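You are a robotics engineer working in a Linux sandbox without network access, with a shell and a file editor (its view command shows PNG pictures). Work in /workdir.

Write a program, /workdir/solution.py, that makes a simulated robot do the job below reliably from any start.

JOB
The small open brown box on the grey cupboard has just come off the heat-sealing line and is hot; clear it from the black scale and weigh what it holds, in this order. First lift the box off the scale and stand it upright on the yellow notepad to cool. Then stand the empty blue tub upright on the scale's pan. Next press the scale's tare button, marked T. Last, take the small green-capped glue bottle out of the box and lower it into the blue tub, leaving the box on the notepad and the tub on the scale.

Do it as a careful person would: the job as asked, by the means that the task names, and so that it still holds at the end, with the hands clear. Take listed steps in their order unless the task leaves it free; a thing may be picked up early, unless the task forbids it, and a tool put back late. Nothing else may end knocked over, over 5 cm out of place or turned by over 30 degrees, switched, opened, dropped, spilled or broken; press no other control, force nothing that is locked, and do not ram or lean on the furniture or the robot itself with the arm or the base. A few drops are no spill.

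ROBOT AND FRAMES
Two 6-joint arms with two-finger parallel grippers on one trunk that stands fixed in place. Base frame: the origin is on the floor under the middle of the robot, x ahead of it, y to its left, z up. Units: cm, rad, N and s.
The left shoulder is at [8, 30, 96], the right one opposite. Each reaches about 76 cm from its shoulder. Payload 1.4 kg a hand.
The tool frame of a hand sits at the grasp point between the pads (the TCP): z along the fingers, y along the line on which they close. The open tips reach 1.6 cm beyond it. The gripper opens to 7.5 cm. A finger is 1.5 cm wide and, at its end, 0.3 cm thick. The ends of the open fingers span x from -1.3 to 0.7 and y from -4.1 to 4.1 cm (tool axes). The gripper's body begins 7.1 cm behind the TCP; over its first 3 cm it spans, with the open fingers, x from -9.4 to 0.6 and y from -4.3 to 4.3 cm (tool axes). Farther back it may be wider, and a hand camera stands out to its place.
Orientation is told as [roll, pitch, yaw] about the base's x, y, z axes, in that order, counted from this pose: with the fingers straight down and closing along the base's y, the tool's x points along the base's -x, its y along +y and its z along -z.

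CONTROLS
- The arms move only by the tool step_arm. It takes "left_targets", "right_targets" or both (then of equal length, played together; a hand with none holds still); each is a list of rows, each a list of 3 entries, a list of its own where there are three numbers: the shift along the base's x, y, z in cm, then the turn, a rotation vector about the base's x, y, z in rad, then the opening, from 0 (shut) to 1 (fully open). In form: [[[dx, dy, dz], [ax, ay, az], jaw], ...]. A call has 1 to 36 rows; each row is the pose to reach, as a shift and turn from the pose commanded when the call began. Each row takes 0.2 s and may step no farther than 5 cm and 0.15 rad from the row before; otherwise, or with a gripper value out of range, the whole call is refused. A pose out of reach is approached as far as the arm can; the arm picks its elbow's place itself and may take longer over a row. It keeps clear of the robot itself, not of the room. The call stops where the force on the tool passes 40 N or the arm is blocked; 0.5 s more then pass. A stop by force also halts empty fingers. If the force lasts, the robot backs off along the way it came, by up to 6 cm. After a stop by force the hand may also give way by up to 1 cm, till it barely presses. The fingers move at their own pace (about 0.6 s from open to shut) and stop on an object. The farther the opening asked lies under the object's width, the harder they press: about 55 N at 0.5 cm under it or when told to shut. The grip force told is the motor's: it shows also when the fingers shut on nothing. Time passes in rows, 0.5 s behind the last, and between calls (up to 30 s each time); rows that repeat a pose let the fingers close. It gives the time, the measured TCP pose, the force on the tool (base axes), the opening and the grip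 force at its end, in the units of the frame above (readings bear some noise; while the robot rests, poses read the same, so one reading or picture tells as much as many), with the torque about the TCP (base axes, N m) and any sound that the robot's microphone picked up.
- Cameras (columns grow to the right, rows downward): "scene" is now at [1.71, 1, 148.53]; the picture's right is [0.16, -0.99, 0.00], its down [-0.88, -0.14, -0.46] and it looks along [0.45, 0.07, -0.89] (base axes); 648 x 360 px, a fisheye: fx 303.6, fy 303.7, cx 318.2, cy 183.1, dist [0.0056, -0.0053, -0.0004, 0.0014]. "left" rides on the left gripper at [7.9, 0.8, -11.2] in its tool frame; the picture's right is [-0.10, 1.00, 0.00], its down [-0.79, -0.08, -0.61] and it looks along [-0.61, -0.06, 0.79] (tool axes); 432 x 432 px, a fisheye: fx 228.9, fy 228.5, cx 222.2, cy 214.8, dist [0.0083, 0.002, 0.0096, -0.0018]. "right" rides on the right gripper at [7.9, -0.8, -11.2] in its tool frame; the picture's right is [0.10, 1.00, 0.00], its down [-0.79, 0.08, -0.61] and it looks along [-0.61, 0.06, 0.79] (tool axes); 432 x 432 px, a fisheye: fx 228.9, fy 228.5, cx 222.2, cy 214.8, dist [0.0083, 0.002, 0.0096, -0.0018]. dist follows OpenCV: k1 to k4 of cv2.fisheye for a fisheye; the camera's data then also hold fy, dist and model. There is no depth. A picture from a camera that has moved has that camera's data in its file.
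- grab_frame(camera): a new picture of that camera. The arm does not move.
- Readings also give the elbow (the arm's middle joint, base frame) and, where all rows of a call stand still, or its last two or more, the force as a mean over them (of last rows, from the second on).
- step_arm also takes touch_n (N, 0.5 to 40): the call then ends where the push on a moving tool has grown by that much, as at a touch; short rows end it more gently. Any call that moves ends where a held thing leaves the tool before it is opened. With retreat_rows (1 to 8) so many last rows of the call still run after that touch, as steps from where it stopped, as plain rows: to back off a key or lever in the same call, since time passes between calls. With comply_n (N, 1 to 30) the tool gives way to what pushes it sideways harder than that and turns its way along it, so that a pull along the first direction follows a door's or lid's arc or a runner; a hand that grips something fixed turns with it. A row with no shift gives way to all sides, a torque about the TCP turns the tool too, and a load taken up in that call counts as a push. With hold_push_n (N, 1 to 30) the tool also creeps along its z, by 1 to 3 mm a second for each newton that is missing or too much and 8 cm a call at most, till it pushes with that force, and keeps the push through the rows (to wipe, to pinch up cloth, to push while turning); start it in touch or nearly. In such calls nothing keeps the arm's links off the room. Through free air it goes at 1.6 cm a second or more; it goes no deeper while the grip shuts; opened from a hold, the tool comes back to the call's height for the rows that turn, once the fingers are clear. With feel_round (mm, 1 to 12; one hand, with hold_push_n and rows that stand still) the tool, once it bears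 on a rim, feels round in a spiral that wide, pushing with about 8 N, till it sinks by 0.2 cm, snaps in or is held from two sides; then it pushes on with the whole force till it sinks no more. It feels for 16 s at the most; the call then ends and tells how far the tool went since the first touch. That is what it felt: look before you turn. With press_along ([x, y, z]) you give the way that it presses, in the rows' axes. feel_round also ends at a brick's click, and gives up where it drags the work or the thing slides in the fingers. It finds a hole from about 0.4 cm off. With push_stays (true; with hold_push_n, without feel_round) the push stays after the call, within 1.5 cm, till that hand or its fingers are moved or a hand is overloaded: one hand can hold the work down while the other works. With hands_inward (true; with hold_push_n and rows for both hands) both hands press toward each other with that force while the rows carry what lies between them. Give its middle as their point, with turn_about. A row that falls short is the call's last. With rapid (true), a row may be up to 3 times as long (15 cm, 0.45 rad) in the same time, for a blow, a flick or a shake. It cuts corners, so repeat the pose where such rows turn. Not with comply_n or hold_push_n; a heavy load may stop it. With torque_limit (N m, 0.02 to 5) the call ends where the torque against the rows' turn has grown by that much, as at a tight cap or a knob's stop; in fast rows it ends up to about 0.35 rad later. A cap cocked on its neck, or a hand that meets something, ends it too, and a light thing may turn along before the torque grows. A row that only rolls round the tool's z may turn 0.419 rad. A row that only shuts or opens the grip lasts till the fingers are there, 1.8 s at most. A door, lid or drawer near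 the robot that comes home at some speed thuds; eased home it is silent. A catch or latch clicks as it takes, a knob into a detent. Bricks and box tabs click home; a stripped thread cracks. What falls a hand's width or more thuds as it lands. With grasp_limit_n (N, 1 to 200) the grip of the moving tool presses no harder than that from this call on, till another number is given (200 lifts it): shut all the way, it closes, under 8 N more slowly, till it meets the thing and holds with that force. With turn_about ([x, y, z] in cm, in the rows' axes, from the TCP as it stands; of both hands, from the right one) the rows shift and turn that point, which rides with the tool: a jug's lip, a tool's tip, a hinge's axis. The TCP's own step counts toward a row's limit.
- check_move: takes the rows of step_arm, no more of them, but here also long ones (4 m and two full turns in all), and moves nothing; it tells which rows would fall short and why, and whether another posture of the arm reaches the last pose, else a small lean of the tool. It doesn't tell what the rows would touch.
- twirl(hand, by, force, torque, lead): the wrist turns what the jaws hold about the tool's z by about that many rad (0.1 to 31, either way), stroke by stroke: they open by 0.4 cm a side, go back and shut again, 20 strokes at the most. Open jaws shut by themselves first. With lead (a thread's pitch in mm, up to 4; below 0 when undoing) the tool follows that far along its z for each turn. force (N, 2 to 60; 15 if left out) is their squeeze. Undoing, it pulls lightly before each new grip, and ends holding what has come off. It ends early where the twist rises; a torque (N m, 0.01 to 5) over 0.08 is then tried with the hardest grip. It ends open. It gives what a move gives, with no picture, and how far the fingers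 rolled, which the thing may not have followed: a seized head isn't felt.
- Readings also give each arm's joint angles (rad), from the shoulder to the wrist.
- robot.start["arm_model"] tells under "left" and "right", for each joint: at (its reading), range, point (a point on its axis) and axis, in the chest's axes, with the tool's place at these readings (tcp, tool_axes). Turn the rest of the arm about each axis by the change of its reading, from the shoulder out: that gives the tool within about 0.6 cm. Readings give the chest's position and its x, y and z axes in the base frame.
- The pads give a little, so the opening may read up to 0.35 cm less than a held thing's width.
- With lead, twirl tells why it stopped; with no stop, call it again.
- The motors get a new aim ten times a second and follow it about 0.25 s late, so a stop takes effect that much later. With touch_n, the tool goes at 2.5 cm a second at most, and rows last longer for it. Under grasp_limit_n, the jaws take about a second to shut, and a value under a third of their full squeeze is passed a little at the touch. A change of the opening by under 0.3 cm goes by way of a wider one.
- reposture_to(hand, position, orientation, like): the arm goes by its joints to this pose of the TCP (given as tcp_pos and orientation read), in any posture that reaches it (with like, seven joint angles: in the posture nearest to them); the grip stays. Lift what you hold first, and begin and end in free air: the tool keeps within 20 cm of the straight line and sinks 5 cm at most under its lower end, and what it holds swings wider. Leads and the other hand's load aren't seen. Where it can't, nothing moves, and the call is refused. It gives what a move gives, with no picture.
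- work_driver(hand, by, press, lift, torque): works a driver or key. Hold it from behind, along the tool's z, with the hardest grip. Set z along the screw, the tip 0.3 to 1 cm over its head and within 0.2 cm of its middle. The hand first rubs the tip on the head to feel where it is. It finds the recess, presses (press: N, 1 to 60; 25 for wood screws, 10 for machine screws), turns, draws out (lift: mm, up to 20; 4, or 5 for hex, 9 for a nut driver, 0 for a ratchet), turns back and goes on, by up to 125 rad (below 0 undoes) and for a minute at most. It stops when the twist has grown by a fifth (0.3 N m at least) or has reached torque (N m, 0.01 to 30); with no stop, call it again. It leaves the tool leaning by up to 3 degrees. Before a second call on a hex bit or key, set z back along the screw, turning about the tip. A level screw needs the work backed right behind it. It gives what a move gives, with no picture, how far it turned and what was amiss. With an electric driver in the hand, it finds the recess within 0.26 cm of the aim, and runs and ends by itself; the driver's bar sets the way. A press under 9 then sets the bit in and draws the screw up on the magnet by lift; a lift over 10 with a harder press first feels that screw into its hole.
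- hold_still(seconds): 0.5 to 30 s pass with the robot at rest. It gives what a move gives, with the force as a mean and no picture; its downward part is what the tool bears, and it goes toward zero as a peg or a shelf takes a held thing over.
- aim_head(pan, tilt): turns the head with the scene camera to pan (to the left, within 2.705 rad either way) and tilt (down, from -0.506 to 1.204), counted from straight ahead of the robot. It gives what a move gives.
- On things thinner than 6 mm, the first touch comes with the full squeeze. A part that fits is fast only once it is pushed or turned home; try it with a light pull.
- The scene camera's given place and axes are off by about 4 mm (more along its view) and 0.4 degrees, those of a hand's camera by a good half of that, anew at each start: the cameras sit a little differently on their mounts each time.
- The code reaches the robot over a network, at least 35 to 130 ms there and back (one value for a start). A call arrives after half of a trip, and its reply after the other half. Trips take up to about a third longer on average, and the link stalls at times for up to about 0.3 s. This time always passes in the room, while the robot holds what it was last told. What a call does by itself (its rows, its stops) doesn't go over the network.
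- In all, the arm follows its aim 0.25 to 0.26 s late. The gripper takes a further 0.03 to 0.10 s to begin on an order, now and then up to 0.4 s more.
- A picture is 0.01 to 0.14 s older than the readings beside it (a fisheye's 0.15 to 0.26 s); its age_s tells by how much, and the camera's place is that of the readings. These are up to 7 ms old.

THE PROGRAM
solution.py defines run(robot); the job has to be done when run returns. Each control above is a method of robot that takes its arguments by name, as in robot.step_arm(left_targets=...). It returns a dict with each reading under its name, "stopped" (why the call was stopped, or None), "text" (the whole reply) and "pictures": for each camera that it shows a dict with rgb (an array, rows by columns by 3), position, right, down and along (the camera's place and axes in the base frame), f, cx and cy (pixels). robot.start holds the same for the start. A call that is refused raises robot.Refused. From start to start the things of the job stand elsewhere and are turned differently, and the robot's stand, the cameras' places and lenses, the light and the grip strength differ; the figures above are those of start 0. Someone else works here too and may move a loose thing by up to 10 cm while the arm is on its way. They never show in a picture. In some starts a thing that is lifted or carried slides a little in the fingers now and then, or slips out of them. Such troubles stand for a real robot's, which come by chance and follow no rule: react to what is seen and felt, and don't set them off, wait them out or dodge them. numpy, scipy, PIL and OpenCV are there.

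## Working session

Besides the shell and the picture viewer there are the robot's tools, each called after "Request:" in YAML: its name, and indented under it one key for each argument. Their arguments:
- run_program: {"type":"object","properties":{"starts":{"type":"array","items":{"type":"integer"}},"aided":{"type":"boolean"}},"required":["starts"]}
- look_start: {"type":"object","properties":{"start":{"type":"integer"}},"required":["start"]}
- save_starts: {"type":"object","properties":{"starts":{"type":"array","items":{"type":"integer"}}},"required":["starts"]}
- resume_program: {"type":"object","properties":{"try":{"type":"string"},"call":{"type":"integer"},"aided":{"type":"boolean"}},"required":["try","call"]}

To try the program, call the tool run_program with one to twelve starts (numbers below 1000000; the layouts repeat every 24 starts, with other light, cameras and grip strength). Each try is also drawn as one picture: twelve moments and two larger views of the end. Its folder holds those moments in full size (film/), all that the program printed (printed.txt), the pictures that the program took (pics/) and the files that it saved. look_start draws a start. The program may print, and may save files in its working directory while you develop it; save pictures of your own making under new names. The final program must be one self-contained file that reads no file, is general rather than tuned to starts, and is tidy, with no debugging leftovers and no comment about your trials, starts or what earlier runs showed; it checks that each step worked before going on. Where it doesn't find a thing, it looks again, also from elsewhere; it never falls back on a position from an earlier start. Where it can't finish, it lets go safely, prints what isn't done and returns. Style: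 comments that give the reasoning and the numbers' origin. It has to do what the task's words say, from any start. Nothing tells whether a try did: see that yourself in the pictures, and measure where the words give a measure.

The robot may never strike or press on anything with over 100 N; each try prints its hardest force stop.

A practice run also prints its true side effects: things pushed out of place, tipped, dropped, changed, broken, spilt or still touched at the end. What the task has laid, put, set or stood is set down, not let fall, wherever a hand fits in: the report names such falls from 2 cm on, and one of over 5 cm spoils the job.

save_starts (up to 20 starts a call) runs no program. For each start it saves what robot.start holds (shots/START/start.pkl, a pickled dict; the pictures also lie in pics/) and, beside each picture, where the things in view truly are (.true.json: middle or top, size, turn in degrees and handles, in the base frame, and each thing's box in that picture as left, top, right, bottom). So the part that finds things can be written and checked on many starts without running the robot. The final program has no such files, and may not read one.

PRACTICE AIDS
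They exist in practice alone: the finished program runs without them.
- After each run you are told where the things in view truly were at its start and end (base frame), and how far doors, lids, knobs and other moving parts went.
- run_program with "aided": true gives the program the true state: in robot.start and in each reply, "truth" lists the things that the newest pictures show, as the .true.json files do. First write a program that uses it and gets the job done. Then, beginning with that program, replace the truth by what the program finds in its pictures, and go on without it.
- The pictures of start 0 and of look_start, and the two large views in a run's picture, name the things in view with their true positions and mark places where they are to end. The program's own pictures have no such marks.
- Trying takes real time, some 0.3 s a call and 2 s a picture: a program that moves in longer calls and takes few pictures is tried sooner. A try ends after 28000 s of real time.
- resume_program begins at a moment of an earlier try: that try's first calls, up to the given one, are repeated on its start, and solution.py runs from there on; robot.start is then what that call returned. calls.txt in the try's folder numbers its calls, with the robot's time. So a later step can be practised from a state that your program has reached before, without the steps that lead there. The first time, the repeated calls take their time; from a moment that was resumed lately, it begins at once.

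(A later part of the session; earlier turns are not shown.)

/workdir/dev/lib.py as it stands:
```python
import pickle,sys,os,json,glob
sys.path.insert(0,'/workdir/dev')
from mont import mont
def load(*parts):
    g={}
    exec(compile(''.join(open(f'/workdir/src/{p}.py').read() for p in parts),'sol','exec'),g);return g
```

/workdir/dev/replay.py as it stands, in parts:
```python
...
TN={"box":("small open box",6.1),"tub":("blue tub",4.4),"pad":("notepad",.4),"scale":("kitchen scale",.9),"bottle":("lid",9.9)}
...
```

View /workdir/dev/z.png

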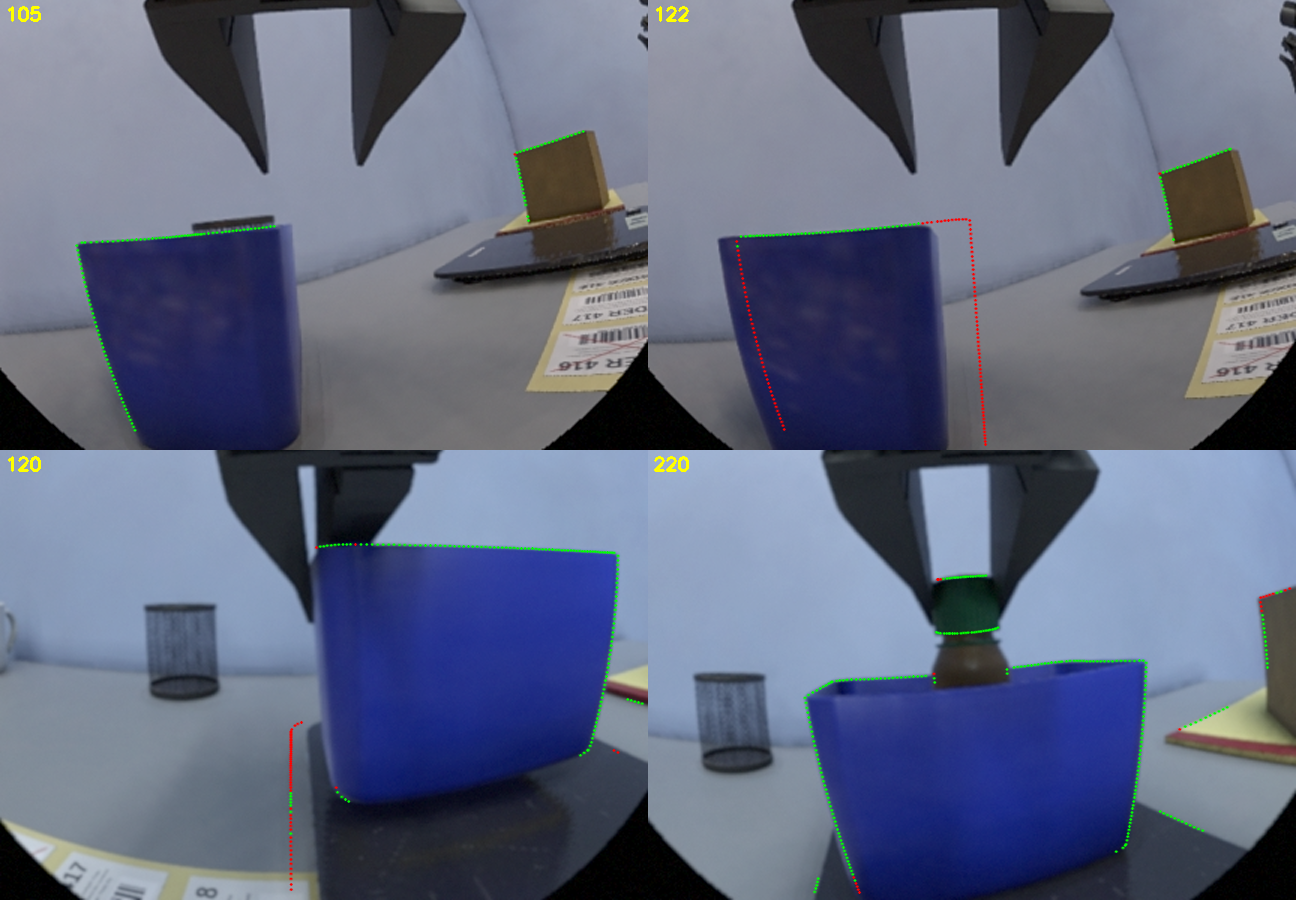

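```bash
cd /workdir/dev; export OMP_NUM_THREADS=1; cat rp.sh replay.py worst.py; du -sh ../runs; df -h /workdir | tail -1
```

```text
#!/bin/bash
# rp.sh RUNS... [NAME=value]: replay in two processes
export OMP_NUM_THREADS=1; cd /workdir/dev; python3 replay.py "$@"
"""replay.py RUN... [NAME=value ...]: the current estimator on logged runs"""
from lib import *
import io,contextlib,cv2
G=load('a_geom','b_things','c_vision','d_arm','e_plan','f_eyes','g_job')
for a in sys.argv[1:]:
    if '=' in a: exec(a,G)
globals().update(G);np.set_printoptions(precision=2,suppress=True,linewidth=200)
TN={"box":("small open box",6.1),"tub":("blue tub",4.4),"pad":("notepad",.4),"scale":("kitchen scale",.9),"bottle":("lid",9.9)}
try: HANDS={(d,x['call']):x for d,_,o in pickle.load(open('/workdir/dev/hands.pkl','rb')) for x in o}
except Exception: HANDS={}
class Stub:
    def __init__(s,log): s.log=log;s.start=log[0][2];s.i=0
    def __getattr__(s,n):
        def call(**k):
            s.i+=1;assert s.log[s.i][0]==n,(s.i,n,s.log[s.i][0]);return s.log[s.i][2]
        return call
def replay(d,upto=9999,verbose=False):
    log,looks=pickle.load(open(d+'/log.pkl','rb'));lk=dict(looks);st=Stub(log);job=G['Job'](st);A={a.name:a for a in job.arms};out=[];bias=None;scene=None
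    begins={c-len(v[2]):c for c,v in looks}
    while st.i<min(len(log)-1,upto):
        i=st.i+1;nm,a,r=log[i]
        if i in begins:
            c=begins[i];cams=lk[c][2];arm=A[cams[1]] if len(cams)>1 else None;prior=arm and arm.at()
            try: scene=job.look(arm)
            except Setback: st.i=c;continue
            T={t['name']:t for k in range(i,c+1) for t in log[k][2].get('truth',[])};E={}
            for n,(tn,h) in TN.items():
                if tn in T and n in job.world: E[n]=put(job.world[n],np.array([[0,0,h]]))[0]-T[tn]['centre']
            if bias is None: bias=np.mean([E[n] for n in E if n!='bottle'],0) if E else np.zeros(3)
            E={n:e-bias for n,e in E.items()};x=HANDS.get((d,c));good=x and x['good']>.85 and x['n']>40
            o=dict(d=os.path.basename(d),call=c,E=E,arm=arm and arm.name,held=job.held and job.held.name,missed=set(job.missed),seen=set(job.seen),scores=scene.scores,
                prior=good and change_between(x['true'],prior),post=good and change_between(x['true'],arm.at()),
                lean=job.held and TN[job.held.name][0] in T and (np.degrees(lean_of(job.world[job.held.name])),T[TN[job.held.name][0]].get('tilt',0)))
            out.append(o)
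            if verbose: print(c,o['arm'],o['held'],' '.join('%s%s[%s]%s'%(n[:3],'!' if n in job.missed else '' if n in job.seen else '?',','.join('%d:%d'%(p,100*q) for p,q in s),E[n].round(1) if n in E and norm(E[n])>.4 else '') for n,s in scene.scores.items()),np.round(o['lean'],1) if o['lean'] else '')
        elif nm=='grab_frame':
            st.i=i;arm=A[a['camera']];m=mount_of(arm,r['pictures'][arm.name]);arm.mount=arm.mount if m is None else m
        else:
            arm=nm=='step_arm' and A['left' if 'left_targets' in a else 'right'];rows=arm and a[arm.name+'_targets']
            if arm and job.held and job.held.arm is arm and rows[-1][2]>0: job.held=None
            job.call(nm,**a)
            if arm and rows[0][2]>0 and rows[-1][2]==0 and arm.gap>.08:
                n='bottle' if arm.gap>1.5 else min(('box','tub'),key=lambda n:gap_to(n,put(inv(job.world[n]),arm.at()[None,:3,3]))[0])
                job.held=Held(arm,n,inv(job.world[n])@arm.at(),3,job.world[n])
    return out,job,scene
def runs_of(args):
    return sorted(sum([glob.glob('/workdir/runs/%s_start*'%r) if len(r)==3 and r[0]=='0' else [sorted(glob.glob('/workdir/runs/*_start%s'%r))[-1]] for r in args if '=' not in r and r!='-v'],[]))
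def only_looks(d): return replay(d,verbose='-v' in sys.argv)[0]
if __name__=='__main__':
    import multiprocessing as mp
    with mp.Pool(1 if '-v' in sys.argv else 2) as p: O=sum(p.map(only_looks,runs_of(sys.argv[1:]),1),[])
    pickle.dump(O,open('/workdir/dev/replay.pkl','wb'))
    P=lambda v:np.percentile(v,[50,90,97,100]) if len(v) else ''
    print('looks',len(O))
    for n in TN: print(n,'rest',P([norm(o['E'][n]) for o in O if n in o['E'] and n!=o['held'] and not(n=='bottle' and o['held']=='box')]),'held',P([norm(o['E'][n]) for o in O if n in o['E'] and n==o['held']]))
    print('box-bottle',P([norm(o['E']['box']-o['E']['bottle']) for o in O if 'box' in o['E'] and 'bottle' in o['E'] and o['call']<100]))
    print('held-support',P([norm((o['E'][o['held']]-o['E'][s])) for o in O if o['held'] in o['E'] for s in [{'box':'pad','tub':'scale','bottle':'tub'}[o['held']]] if s in o['E']]))
    print('lean err',P([abs(np.subtract(*o['lean'])) for o in O if o['lean'] and o['held']!='bottle']))
    for k in('prior','post'): print(k,'tilt',P([np.degrees(norm(o[k][3:5])) for o in O if np.ndim(o[k]) and o['call']>20]))
    print('missed',[(o['d'][9:],o['call'],*o['missed']) for o in O if o['missed']]);print('unseen in survey',[(o['d'][9:],o['call'],*(set(THINGS)-o['seen'])) for o in O if not o['arm'] and len(o['seen'])<5])
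import pickle,numpy as np,sys
O=pickle.load(open('replay.pkl','rb'));lim=float(sys.argv[1]) if len(sys.argv)>1 else 1.0;last={}
for o in O:
    bad=[n for n,e in o['E'].items() if np.linalg.norm(e)>lim]
    tilt=np.ndim(o['post']) and np.degrees(np.linalg.norm(o['post'][3:5]))>2.2
    key=(o['d'],tuple(bad),bool(tilt))
    if (bad or tilt) and key!=last: print(o['d'][9:],o['call'],o['arm'],o['held'],{n:o['E'][n].round(1).tolist() for n in bad},'TILT' if tilt else '',' '.join('%s[%s]'%(n[:3],','.join('%d:%d'%(p,100*q) for p,q in s)) for n,s in o['scores'].items()))
    last=key
5.2G	../runs
/dev/vda        252G  6.6G   75G   9% /
```

```bash
cd /workdir/dev; export OMP_NUM_THREADS=1; cat >> replay.py <<'E'
    L=[abs(np.subtract(*o['lean'])) for o in O if o['lean'] and o['held']=='bottle'];print('bottle lean err',P(L))
    print('hand-view share',{n:np.percentile([o['scores'][n][1,1] for o in O if o['arm'] and n in o['scores'] and o['scores'][n][1,0]>30],[2,10,25,50]).round(2).tolist() for n in TN})
E
timeout 575 ./rp.sh 022 023 | cut -c1-400; python3 worst.py 0.9 | cut -c1-200 | grep -v "^start401 1[1-3]"; cp replay.pkl base.pkl
```

```text
The bottle has slipped out of the fingers.
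looks 899
box rest [0.27 0.58 0.95 1.02] held [0.29 0.54 0.69 1.16]
tub rest [0.2  0.39 0.5  7.26] held [0.29 0.54 0.7  1.13]
pad rest [0.32 0.61 0.75 1.34] held 
scale rest [0.13 0.3  0.39 0.61] held 
bottle rest [0.24 0.54 0.71 1.12] held [0.24 0.53 0.63 0.95]
box-bottle [0.14 0.28 0.45 0.58]
held-support [0.29 0.55 0.85 1.28]
lean err [0.32 0.83 1.19 1.73]
prior tilt 
post tilt 
missed [('418', 83, 'tub'), ('419', 299, 'tub'), ('419', 304, 'tub')]
unseen in survey [('401', 334, 'bottle')]
bottle lean err [0.45 1.9  3.14 8.42]
hand-view share {'box': [0.85, 0.95, 0.97, 0.98], 'tub': [0.73, 0.87, 0.94, 0.98], 'pad': [0.62, 0.78, 0.91, 0.98], 'scale': [0.47, 0.78, 0.95, 0.99], 'bottle': [0.72, 0.83, 0.91, 0.96]}
401 119 right box {'bottle': [-0.1, 1.8, 0.6]}  sca[82:100,0:0] pad[64:100,71:100] box[17:94,137:98] tub[37:100,0:0] bot[7:0,0:0]
412 140 None None {'box': [-0.6, 0.7, -0.0]}  sca[57:96] pad[88:96] box[40:97] tub[61:98] bot[22:100]
412 168 None None {'box': [-0.7, 0.7, -0.0]}  sca[57:98] pad[88:95] box[39:97] tub[61:98] bot[22:100]
413 7 None None {'pad': [-0.8, -0.7, -0.0]}  sca[64:98] pad[115:78] box[39:94] tub[54:94] bot[23:100]
413 62 left box {'box': [-0.7, -0.7, 0.0], 'pad': [-0.7, -1.1, -0.0], 'bottle': [-0.5, -1.0, 0.1]}  sca[15:93,0:0] pad[39:100,60:98] box[0:0,241:97] bot[0:0,0:0] tub[54:94,0:0]
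413 81 None None {'box': [-0.4, -0.9, 0.0], 'bottle': [-0.6, -0.9, 0.1]}  sca[81:100] pad[92:73] box[38:100] bot[24:100] tub[54:98]
413 86 left None {'box': [-0.4, -0.9, 0.0]}  sca[81:100,11:0] pad[92:71,0:0] box[38:100,0:0] bot[24:100,0:0] tub[34:100,168:86]
413 116 left tub {'box': [-0.4, -0.9, 0.0], 'bottle': [-0.6, -0.9, 0.1]}  sca[49:100,68:19] pad[91:74,0:0] box[38:100,0:0] bot[24:100,0:0] tub[39:92,191:98]
413 176 left None {'box': [-0.5, -0.8, -0.0], 'pad': [-0.4, -0.8, -0.0], 'bottle': [-0.5, -0.9, 0.1]}  sca[0:0,5:100] box[25:100,135:98] bot[11:100,45:97] tub[0:0,0:0] pad[53:100,117:100]
413 212 left bottle {'box': [-0.5, -0.8, -0.0], 'pad': [-0.6, -0.9, -0.0]}  sca[56:100,0:0] box[36:100,27:96] bot[13:84,142:95] tub[33:100,88:100] pad[93:79,45:95]
416 136 left None {'tub': [0.8, 0.4, -0.0]}  sca[83:98,0:0] pad[103:99,0:0] box[61:95,38:100] bot[23:100,0:0] tub[28:42,291:85]
418 83 left None {'tub': [0.0, -7.3, 0.0]}  sca[85:100,0:0] pad[80:96,0:0] box[35:100,0:0] tub[11:0,108:0] bot[22:95,0:0]
419 57 left box {'box': [0.7, 0.1, 0.9], 'bottle': [0.6, -0.0, 0.9]}  sca[0:0,38:39] pad[53:92,44:100] box[28:75,120:100] tub[50:90,0:0] bot[0:0,0:0]
420 81 left None {'tub': [-0.9, 2.3, 0.0]}  sca[65:100,0:0] pad[94:100,0:0] box[48:93,0:0] tub[40:52,159:99] bot[23:100,0:0]
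421 81 None None {'box': [-0.7, 0.6, -0.0]}  sca[85:98] pad[90:100] box[45:97] tub[48:100] bot[21:100]
421 165 None None {'box': [-0.7, 0.7, -0.0]}  sca[60:98] pad[90:100] box[44:97] tub[52:98] bot[21:100]
421 222 None None {'box': [-0.7, 0.6, -0.0]}  sca[60:96] pad[90:100] box[45:97] tub[48:97] bot[28:96]
```

```bash
cd /workdir/dev; export OMP_NUM_THREADS=1; cut -c1-200 ../runs/023_start419/trace.txt | grep -v "lower\|press" | awk '/^#28[0-9]/{p=1} p'; python3 see.py 419 299 304 >/dev/null; cp z.png z1.png; python3 see.py 416 128 136 > /dev/null; cp z.png z2.png; python3 -c "
import cv2,numpy as np
cv2.imwrite('z.png',np.vstack([cv2.imread('z1.png'),cv2.imread('z2.png')]))"
```

```text
#282 - bot[23:100]
#287 l dh0.2/0.8 bot[10:100,62:98](-0.2 0.0 0.1) lag[-0.1  0.3  0.3] off[-8.03  0.24  7.34]/31
PLAN bottle left > [64.1 15.1 84.2] gap 5.0 pitch 72 yaw -30 grip [-0.2  0.1  9.9] span 45.9/39.8 price 0.9
#291 l dh0.2/0.3 bot[0:0,84:92](-0.2 0.0 0.1) lag[0.1 0.1 0.9] off[-3.09 -0.01  4.83]/0
#299 l dh0.6/0.4 sca?[0:0,24:12](0.0 -0.0 0.0) tub![0:0,46:19](-0.1 -0.2 0.0) bot[0:0,91:71](-0.2 0.0 0.1) lag[-0.2  0.2  0.2] off[-0.52 -0.07 -0.36]/1
#304 l dh0.1/0.1 sca?[0:0,21:28](-0.0 -0.0 0.0) tub![0:0,19:5](-0.1 -0.2 0.0) bot[0:0,94:88](-0.1 0.0 0.1) lag[0.  0.1 0.5] off[ 0.12 -0.15  0.02]/0
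#310 l dh0.2/0.3 sca?[0:0,31:45](0.0 0.0 0.0) bot[0:0,44:81](-0.0 -0.1 0.0 tilt2) lag[-0.2  0.1 -1.9] off[ 0.12 -0.01 -0.01]/0 HELD z84.23 lean1.9 gap2.56 slid0.1/0
#316 l dh0.8/0.3 bot[0:0,135:95](0.1 -0.1 0.1) lag[ 0.  -0.1 -1.1] off[-0.11 -0.01  0.26]/0 HELD z95.06 lean1.6 gap2.57 slid0.4/0
#324 l dh0.5/0.4 bot[0:0,22:90](0.2 -0.0 0.1 tilt2) lag[0.  0.1 0.6] off[-0.14  0.01  0.32]/0 HELD z85.18 lean0.1 gap2.57 slid0.1/0
#337 - bot[32:90]
DONE
real 1057 s, own 68 s
```

View /workdir/dev/z.png

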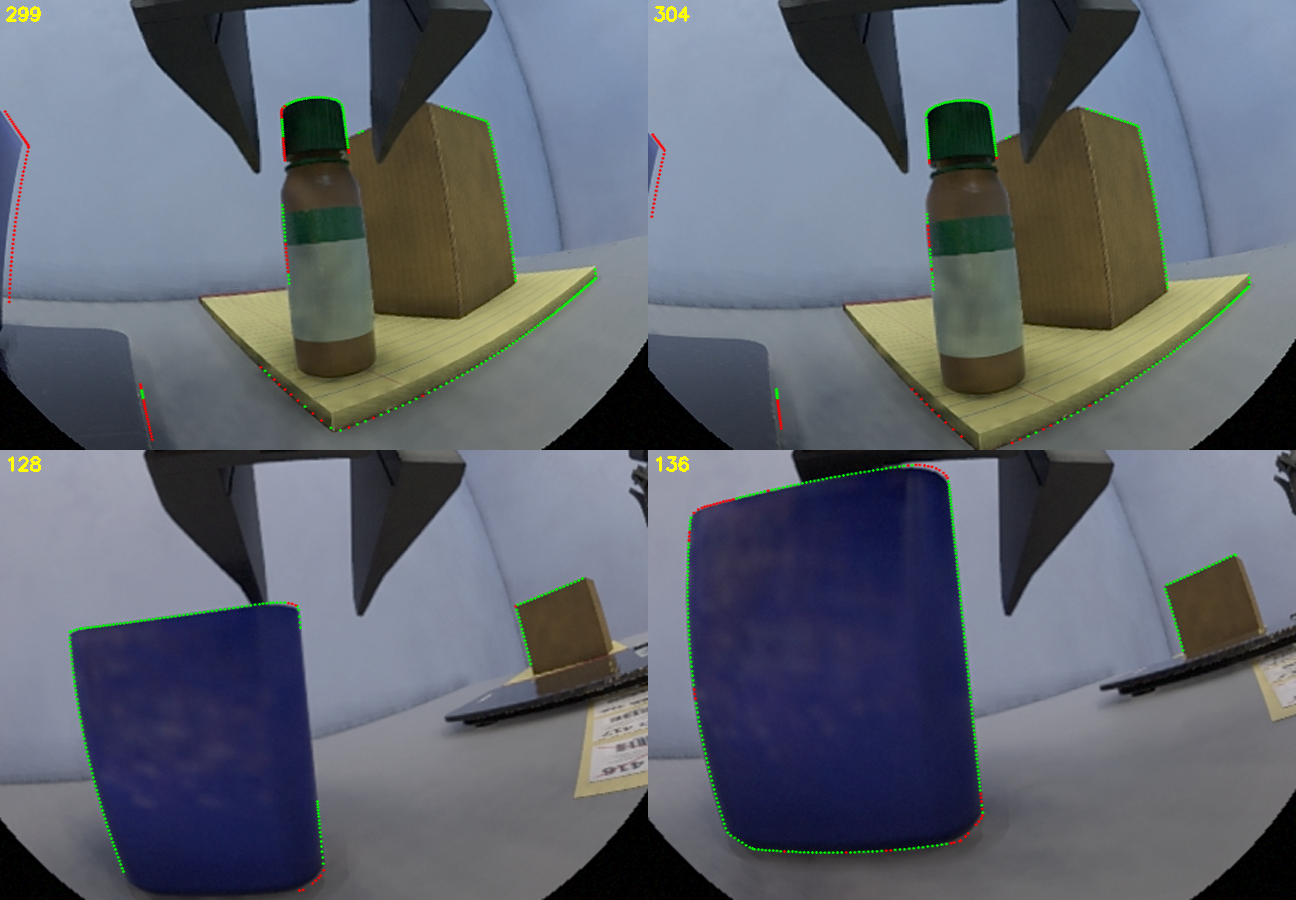

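```bash
cd /workdir && wc -l src/*.py && cat dev/build.sh && cat src/a_geom.py src/b_things.py
```

```text
  136 src/a_geom.py
   94 src/b_things.py
  184 src/c_vision.py
  153 src/d_arm.py
  361 src/e_plan.py
   38 src/explore1.py
  256 src/f_eyes.py
  472 src/g_job.py
  127 src/z_dev.py
 1821 total
#!/bin/bash
cd /workdir
P="src/a_geom.py src/b_things.py src/c_vision.py src/d_arm.py src/e_plan.py src/f_eyes.py src/g_job.py"
if [ "$1" = final ]; then cat $P > solution.py; else cat $P src/z_dev.py > solution.py; fi
python3 -c "import ast;ast.parse(open('solution.py').read())"; wc -l solution.py
import contextlib
import itertools
from collections import namedtuple

import cv2
import numpy as np
from scipy.spatial import ConvexHull
from scipy.spatial.transform import Rotation

rad = np.radians
UP = np.array([0.0, 0.0, 1.0])


# ------------------------------------------------------------------ geometry

def pose(place=(0, 0, 0), axes=np.eye(3)):
    """4 x 4 pose(s) from place(s) and rotation matrices."""
    place, axes = np.asarray(place, float), np.asarray(axes, float)
    out = np.zeros(np.broadcast_shapes(place.shape[:-1], axes.shape[:-2]) + (4, 4))
    out[..., :3, :3], out[..., :3, 3], out[..., 3, 3] = axes, place, 1.0
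    return out


def turn(vector):
    vector = np.asarray(vector, float)
    return Rotation.from_rotvec(vector.reshape(-1, 3)).as_matrix().reshape(vector.shape + (3,))


def turn_of(axes):
    return Rotation.from_matrix(axes).as_rotvec()


def standing(x, y, z, yaw=0.0):
    """Pose(s) of an upright thing."""
    x, y, z, yaw = np.broadcast_arrays(x, y, z, yaw)
    return pose(np.stack([x, y, z], -1), turn(yaw[..., None] * UP))


def put(at, points):
    """Points of a thing's own frame as they lie with the thing at the pose(s)."""
    return points @ np.swapaxes(at[..., :3, :3], -1, -2) + at[..., None, :3, 3]


def shifted(at, by):
    out = at.copy()
    out[..., :3, 3] += by
    return out


def nudged(at, change):
    """The pose shifted by change[:3] and turned about its own origin by change[3:]."""
    return pose(at[:3, 3] + change[:3], turn(change[3:]) @ at[:3, :3])


def change_between(old, new):
    return np.r_[new[:3, 3] - old[:3, 3], turn_of(new[:3, :3] @ old[:3, :3].T)]


def yaw_of(at):
    return np.arctan2(at[..., 1, 0], at[..., 0, 0])


def lean_of(at):
    return np.arccos(np.clip(at[2, 2], -1, 1))


def unit(v):
    return v / np.maximum(np.linalg.norm(v, axis=-1, keepdims=True), 1e-9)


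inv, norm = np.linalg.inv, np.linalg.norm


def ring(length, width, corner, z, middle=(0, 0)):
    """Outline of a level rectangle with rounded corners."""
    points = []
    for quarter, (sx, sy) in enumerate([(1, 1), (-1, 1), (-1, -1), (1, -1)]):
        for a in (quarter + np.linspace(0, 1, 6 if corner else 1)) * np.pi / 2:
            points.append([middle[0] + sx * (length / 2 - corner) + corner * np.cos(a),
                           middle[1] + sy * (width / 2 - corner) + corner * np.sin(a), z])
    return np.unique(np.round(points, 6), axis=0)


def disc(diameter, z, middle=(0, 0)):
    return ring(diameter, diameter, diameter / 2, z, middle)


def block(x, y, z):
    return np.array([[a, b, c] for a in x for b in y for c in z], float)


class Solid:
    """The convex hull of some points: for outlines, hiding and clearances."""

    def __init__(self, *points):
        hull = ConvexHull(np.vstack(points))
        self.corners = hull.points[hull.vertices]
        self.faces = hull.equations
        self.planes = np.unique(np.round(self.faces, 5), axis=0)
        edges = [(i, j, np.delete(hull.simplices[i], k))
                 for i, near in enumerate(hull.neighbors) for k, j in enumerate(near) if i < j]
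        self.sides = np.array([e[:2] for e in edges])
        self.ends = hull.points[np.array([e[2] for e in edges])]

    def gap(self, points):
        """Distance from the solid (a little short off its edges), negative inside."""
        return (points @ self.planes[:, :3].T + self.planes[:, 3]).max(-1)

    def crossings(self, eye, points, margin=0.0):
        """For the lines from the eye to the points: at what share each enters and leaves each plane."""
        start = self.planes[:, :3] @ eye + self.planes[:, 3] - margin
        rate = (points - eye) @ self.planes[:, :3].T
        cut = -start / np.where(np.abs(rate) < 1e-9, 1e-9, rate)
        return np.where(rate < 0, cut, 0), np.where(rate >= 0, cut, 1)

    def hides(self, eye, points, margin):
        """Which lines of sight from the eye to the points cross the solid grown by margin."""
        enter, leave = self.crossings(eye, points, margin)
        return (enter.max(1) < np.minimum(leave.min(1), 1)) & (self.gap(eye) > margin)

    def normals_seen(self, eye, points):
        return self.planes[self.crossings(eye, points)[0].argmax(1), :3]

    def outline(self, eye, step):
        """Points of the silhouette, step rad apart as the eye sees them, and their outward ways."""
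        facing = self.faces[:, :3] @ eye + self.faces[:, 3] > 0
        a, b = np.swapaxes(self.ends[facing[self.sides[:, 0]] != facing[self.sides[:, 1]]], 0, 1)
        if not len(a):
            return np.zeros((0, 3)), np.zeros((0, 3))
        out = unit(np.cross(a - eye, b - eye))
        out *= np.sign(((a - self.corners.mean(0)) * out).sum(1))[:, None]
        arcs = norm(unit(a - eye) - unit(b - eye), axis=1)
        marks = np.arange(step / 2, arcs.sum(), step)
        edge = np.searchsorted(np.cumsum(arcs), marks)
        share = ((np.cumsum(arcs)[edge] - marks) / arcs[edge])[:, None]
        return a[edge] * share + b[edge] * (1 - share), out[edge]


# ------------------------------------------------------------------ the things
# Shapes in cm, measured on the things themselves. Each frame sits in the middle of the
# thing's foot, with x along its long side.

TABLE = 82.0                                # the cupboard's top above the floor
# Open containers: rim (length, width), foot, height, corner radius, wall and floor thickness.
Container = namedtuple("Container", "rim foot height corner wall floor pinch")
BOX = Container(np.array([13.0, 8.2]), np.array([13.0, 8.2]), 12.2, 0.0, 0.3, 0.3, 2.9)
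TUB = Container(np.array([12.9, 7.7]), np.array([11.25, 6.42]), 8.8, 1.0, 0.5, 0.4, 3.8)
CONTAINERS = {"box": BOX, "tub": TUB}
PAD_SIZE = (29.7, 21.0, 0.8)
SCALE_SIZE = (22.0, 17.0, 1.8)              # x leads from the display to the pan
PAN_MIDDLE, PAN_SIZE = 1.8, (14.0, 14.6)
BUTTON = np.array([-8.6, -5.5, 2.1])        # top of the T key
DISPLAY = np.array([-8.7, 0.0, 1.9])
DISPLAY_SIZE = (2.5, 6.05)
BOTTLE_HEIGHT, BOTTLE_WIDTH, SHOULDER, CAP_HEIGHT, CAP_WIDTH = 11.0, 3.2, 7.0, 2.2, 2.7
CAP_MIDDLE = np.array([[0, 0, BOTTLE_HEIGHT - CAP_HEIGHT / 2]])
# A bottle that tips in the box is caught between the long walls, 7.6 cm apart; here x leads across them.
TIPPED = pose([-2.53, 0, 0.91], turn([0, rad(28), 0]))

SHAPES = {
    "box": Solid(ring(*BOX.foot, 0, 0), ring(*BOX.rim, 0, BOX.height)),
    "tub": Solid(ring(10.35, 5.5, 0.3, 0), ring(*TUB.foot + 0.1, 0.8, 0.5),
                 ring(*TUB.rim, TUB.corner, TUB.height)),
    "pad": Solid(ring(*PAD_SIZE[:2], 0, 0), ring(*PAD_SIZE[:2], 0, PAD_SIZE[2])),
    "scale": Solid(ring(*SCALE_SIZE[:2], 2.0, 1.4), ring(*SCALE_SIZE[:2], 2.0, SCALE_SIZE[2])),
    "display": Solid(*(ring(*DISPLAY_SIZE, 0, DISPLAY[2] - d, DISPLAY) for d in (0, 0.02))),
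    "bottle": Solid(disc(BOTTLE_WIDTH, 0), disc(BOTTLE_WIDTH, BOTTLE_HEIGHT - CAP_HEIGHT - 0.6),
                    disc(CAP_WIDTH, BOTTLE_HEIGHT)),
    "cap": Solid(disc(CAP_WIDTH, BOTTLE_HEIGHT - CAP_HEIGHT), disc(CAP_WIDTH, BOTTLE_HEIGHT)),
    "flask": Solid(disc(BOTTLE_WIDTH - 0.6, 0), disc(BOTTLE_WIDTH, 0.3), disc(BOTTLE_WIDTH, SHOULDER + 0.1)),
}
PARTS = {"scale": ("scale", "display"), "pad": ("pad",), "box": ("box",), "tub": ("tub",), "bottle": ("cap", "flask")}


def walls_of(c):
    rims = [block([-l / 2, l / 2], [-w / 2, w / 2], [z]) for (l, w), z in ((c.foot, 0), (c.rim, c.height))]
    return [Solid(*(rim[[a, b]] * shrink for rim in rims for shrink in (1, [0.96, 0.96, 1])))
            for a, b in ((0, 1), (1, 3), (3, 2), (2, 0))]


TIPS = {"left tip": 1, "right tip": -1}
SHAPES.update({name: Solid(np.vstack([block([0.7], [0, 0.24], [1.42]), block([-0.5], [0, 0.24], [1.5]),
                                      block([0.7, -3.15], [0, 0.89], [-2])]) * [1, side, 1]) for name, side in TIPS.items()})
SCREENS = {name: walls_of(CONTAINERS[name]) if name in CONTAINERS else [solid] for name, solid in SHAPES.items()}
SCREENS["pad"].append(Solid(block([12.0, 15.5], [-10.5, 10.5], [0, PAD_SIZE[2]])))     # around its red binding
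# A thing has no outline before these either, which are too like it in colour.
BACKDROPS = {"flask": SCREENS["box"] + SCREENS["pad"], "box": SCREENS["pad"][1:]}


def outside(points, size, corner=0.0):
    """Level distance of points from a rounded rectangle about the origin, negative inside."""
    over = np.abs(points[..., :2]) - (np.asarray(size) / 2 - corner)
    return norm(np.maximum(over, 0), axis=-1) + np.minimum(over.max(-1), 0) - corner


def gap_to(name, points):
    """Distance of points, given in a thing's frame, from the thing; containers are hollow."""
    z = points[..., 2]
    if name in CONTAINERS:
        c = CONTAINERS[name]
        size = c.foot + (c.rim - c.foot) * np.clip(z / c.height, 0, 1)[..., None]
        aside = outside(points, size, c.corner)
        aside = np.where(z < c.floor - 0.2, aside, np.abs(aside + c.wall / 2) - c.wall / 2)
        above = np.maximum(z - c.height, -z)
    elif name == "bottle":
        width = np.where(z > BOTTLE_HEIGHT - CAP_HEIGHT, CAP_WIDTH, BOTTLE_WIDTH)
        aside, above = norm(points[..., :2], axis=-1) - width / 2, np.maximum(z - BOTTLE_HEIGHT, -z)
    else:
        size = PAD_SIZE if name == "pad" else SCALE_SIZE
        aside, above = outside(points, size[:2]), z - size[2]
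    return np.hypot(np.maximum(aside, 0), np.maximum(above, 0)) + np.minimum(np.maximum(aside, above), 0)


def along_edges(corners, edges, step):
    return np.vstack([np.linspace(corners[a], corners[b], int(norm(corners[a] - corners[b]) / step) + 2)
                      for a, b in edges])


def skin(name):
    """Points all over a thing that can be carried, to test where it fits."""
    if name == "bottle":
        return np.vstack([disc(BOTTLE_WIDTH, z)[::2] for z in np.arange(0, BOTTLE_HEIGHT + 0.1, 1.0)])
    c = CONTAINERS[name]
    loops = [block([-l / 2, l / 2], [-w / 2, w / 2], [z])
             for z in np.linspace(0, c.height, 5) for l, w in [c.foot + (c.rim - c.foot) * z / c.height]]
    return np.vstack([along_edges(loop, [(0, 1), (1, 3), (3, 2), (2, 0)], 1.5) for loop in loops])


SKINS = {name: skin(name) for name in ("box", "tub", "bottle")}
FEET = {name: points[points[:, 2] == 0] for name, points in SKINS.items()}
```

```bash
cd /workdir && cat src/c_vision.py
```

```text
# ------------------------------------------------------------------ seeing

class Body:
    """A pose that pictures may correct, counted from a parent body if it has one.

    spread tells how far it may be off. A tail leads from the point that it turns about to its frame.
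    """

    def __init__(self, at, spread=(0,) * 6, parent=None, tail=np.eye(4)):
        self.at, self.prior, self.parent, self.tail = at, at, parent, tail
        self.spread = np.array(spread, float)

    def world(self):
        return (self.parent.world() @ self.at if self.parent else self.at) @ self.tail


class View:
    """One fisheye picture, split into the things' colours."""

    def __init__(self, picture, body):
        self.picture, self.body = picture, body
        self.rgb = picture["rgb"].astype(np.float32)
        self.height, self.width = self.rgb.shape[:2]

    def pixels(self, points):
        at = self.body.world()
        local = (points - at[:3, 3]) @ at[:3, :3]
        off = np.maximum(np.hypot(local[..., 0], local[..., 1]), 1e-9)
        angle = np.arctan2(off, local[..., 2])
        scale = angle * self.stretch(np.minimum(angle, 1.3)) / off
        p = self.picture
        return np.stack([p["cx"] + p["f"] * scale * local[..., 0],
                         p["cy"] + p["fy"] * scale * local[..., 1]], -1)

    def stretch(self, angle):
        return 1 + sum(k * angle ** (2 * i + 2) for i, k in enumerate(self.picture["dist"]))

    def rays(self, pixels):
        p = self.picture
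        flat = (np.asarray(pixels, float) - [p["cx"], p["cy"]]) / [p["f"], p["fy"]]
        size = norm(flat, axis=-1, keepdims=True)
        angle = size / self.stretch(size / self.stretch(size))
        local = np.concatenate([unit(flat) * np.sin(angle), np.cos(angle)], -1)
        return local @ self.body.world()[:3, :3].T

    def eye(self):
        return self.body.world()[:3, 3]

    def on_level(self, pixels, z):
        """Where the pixels' rays meet the height z."""
        rays = self.rays(pixels)
        return self.eye() + rays * (z - self.eye()[2]) / np.minimum(rays[..., 2:], -1e-3)

    def shows(self, pixels, border=3):
        """Inside the frame and the lens's circle, which ends about 1.08 rad off the axis."""
        p = self.picture
        inside = (pixels >= border).all(-1) & (pixels < np.array([self.width, self.height]) - border).all(-1)
        return inside & (norm(pixels - [p["cx"], p["cy"]], axis=-1) < 1.04 * p["f"] - border)

    @staticmethod
    def sample(image, pixels):
        maps = pixels.astype(np.float32)
        return cv2.remap(image, maps if maps.ndim == 3 else maps[None], None, cv2.INTER_LINEAR)[
            slice(None) if maps.ndim == 3 else 0]

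    def split_colours(self, grey):
        """Colours are told as multiples of the cupboard's grey, which takes out light and cast."""
        spots = self.pixels(block(np.arange(54, 88, 1.0), np.arange(-35, 50, 1.0), [TABLE]))
        seen = self.sample(self.rgb, spots)[self.shows(spots)]
        seen = seen[(seen.min(1) > 0.62 * seen.max(1)) & (seen.min(1) > 45) & (seen[:, 2] > 0.85 * seen[:, 0])]
        self.grey = np.median(seen, 0) if len(seen) > 60 else grey
        r, g, b = np.moveaxis(cv2.GaussianBlur(self.rgb, (0, 0), 0.6) / self.grey, -1, 0)
        yellow = (b < 0.8 * g) & (g > 0.85 * r) & (g < 1.15 * r) & (r > 0.45)
        red = (g < 0.5 * r) & (b < 0.55 * r) & (r > 0.12) & (b > 0.7 * g)
        # The notepad's paper and its red binding blend to a brown seam, which is closed.
        pad = cv2.morphologyEx((yellow & (r > 0.8) | red).astype(np.uint8), cv2.MORPH_CLOSE, np.ones((5, 5))) > 0
        brown = (b < 0.66 * r - 0.01) & (g < 0.9 * r) & (g > 0.5 * r) & (b < 0.85 * g) & ~pad
        masks = {
            "box": brown,
            "tub": (b > 1.6 * g + 0.04) & (b > 1.6 * r + 0.04),
            "pad": pad | yellow,                    # in the shade, paper and card look alike
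            "cap": (g > 1.4 * r + 0.03) & (g > 1.02 * b),
            "flask": g > 1.06 * b + 0.02,           # brown glass and a cream label with a green band
            "scale": (np.maximum(np.maximum(r, g), b) < 0.62) & (b > 0.55 * r) & (b < 1.6 * g + 0.04),
            "display": cv2.morphologyEx(((g > 0.55) & (g > 0.97 * b)).astype(np.uint8), cv2.MORPH_CLOSE, np.ones((3, 3))),
        }
        self.masks = {name: mask.astype(np.float32) for name, mask in masks.items()}
        solid = cv2.erode(self.masks["box"] + self.masks["tub"], np.ones((4, 4)))
        self.masks["cover"] = cv2.dilate(solid, np.ones((8, 8)))


def outline_in(view, name, body, screens, margin):
    """The unhidden outline: points of the body's frame, their pixels and outward ways there."""
    at, eye = body.world(), view.eye()
    solid, own_eye, pixel = SHAPES[name], put(inv(at), eye[None])[0], 1 / view.picture["f"]
    points, out = solid.outline(own_eye, (1.6 if name == "cap" else 2.5) * pixel)
    if not len(points):
        return points, points[:, :2], points[:, :2]
    world = put(at, points)
    pixels = view.pixels(world)
    ways = unit(view.pixels(world + 0.02 * out @ at[:3, :3].T) - pixels)
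    keep = view.shows(pixels)
    if name == "scale":                     # its near edges melt into the shadow under the plate
        keep &= out[:, 2] > -0.1
    if name in ("scale", "pad"):            # a container may stand on them before it is found
        keep &= view.sample(view.masks["cover"], pixels) == 0
    if name == "flask":                     # its shape is cut off at the shoulder
        keep &= points[:, 2] < SHOULDER
    if name in TIPS:                        # a fingertip's shape is cut off toward the hand
        keep &= points[:, 2] > -1.5
    else:
        # A face seen at under 14 degrees (the glossy scale: 21) mirrors the room and loses its colour.
        sight = points - own_eye
        normals = solid.normals_seen(own_eye, points - 1.5 * pixel * norm(sight, axis=1)[:, None] * out)
        opening = (normals[:, 2] > 0.9) & (name in CONTAINERS)
        keep &= opening | (-(normals * unit(sight)).sum(1) > (0.36 if name == "scale" else 0.24))
    for other, screen, vague in screens:
        if screen is not body and keep.any():
            depth = 5 if other in BACKDROPS.get(name, ()) else 1
            local = put(inv(screen.world()), np.vstack([eye, eye + depth * (world[keep] - eye)]))
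            keep[keep] = ~other.hides(local[0], local[1:], margin + vague * (view.body.parent is None))
    return points[keep], pixels[keep], ways[keep]


def find_edges(view, name, pixels, ways, reach):
    """How far along each way the thing's colour ends (px), and whether it does within reach."""
    steps = np.arange(-reach - 5, reach + 5.01, 0.5)
    line = pixels[:, None] + ways[:, None] * steps[None, :, None]
    total = np.cumsum(view.sample(view.masks[name], line), 1)
    drop = (2 * total[:, 9:-10] - total[:, 3:-16] - total[:, 15:-4]) / 6
    drop *= view.shows(line[:, 9:-10], 2)
    best = 9 + np.argmax(drop - 0.3 * np.abs(steps[9:-10]) / reach, 1)
    rows = np.arange(len(pixels))[:, None]
    found = drop[rows[:, 0], best - 9] > 0.55
    # The colour mask is blurred; the edge itself lies where the colour changes fastest.
    colours = view.sample(view.rgb, line)[rows, best[:, None] + np.arange(-6, 8)]
    contrast = colours[:, :3].mean(1) - colours[:, -3:].mean(1)
    slope = np.maximum(-np.diff((colours * contrast[:, None]).sum(2), axis=1), 0)[:, 2:-2] ** 2 + 1e-6
    return steps[best] + 0.25 + slope @ np.arange(-2, 2.1, 0.5) / slope.sum(1), found


def fit(sights, bodies, screens, reaches):
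    """Moves the bodies, within their spreads, until the outlines lie on the pictures' edges.

    sights lists (view, shape name, body). Returns for each sight the number of outline points in
    view and the share of them that lie on an edge.
    """
    free = [(body, k) for body in bodies for k in range(6) if body.spread[k]]
    spreads = np.array([body.spread[k] for body, k in free])
    for reach in reaches:
        matches, scores = [], []
        for view, name, body in sights:
            points, pixels, ways = outline_in(view, name, body, screens, 0.15 + 0.03 * reach)
            if len(points) < 4:
                scores.append((0, 0.0))
                continue
            offsets, found = find_edges(view, name, pixels, ways, reach)
            scores.append((len(points), np.mean(found & (np.abs(offsets) < 1.5))))
            matches.append((view, body, points[found], (pixels + ways * offsets[:, None])[found], ways[found]))

        def misses():
            return np.concatenate([np.zeros(0)] + [
                ((view.pixels(put(body.world(), points)) - edges) * ways).sum(1)
                for view, body, points, edges, ways in matches])

        for _ in range(2):
            now, slopes = misses(), []
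            for body, k in free:
                kept, body.at = body.at, nudged(body.at, 1e-4 * np.eye(6)[k])
                slopes.append((misses() - now) / 1e-4)
                body.at = kept
            slopes = np.array(slopes).T * spreads
            # Neighbouring points share their errors, so each counts as if 1.5 px uncertain.
            weights = 1 / (1 + (now / (0.3 * reach)) ** 2) ** 2 / 1.5 ** 2
            strayed = np.array([change_between(body.prior, body.at)[k] for body, k in free]) / spreads
            steps = spreads * np.linalg.solve(slopes.T @ (slopes * weights[:, None]) + np.eye(len(free)),
                                              -slopes.T @ (weights * now) - strayed)
            for body in bodies:
                change = np.zeros(6)
                change[[k for b, k in free if b is body]] = [s for s, (b, k) in zip(steps, free) if b is body]
                body.at = nudged(body.at, change)
    return scores
```

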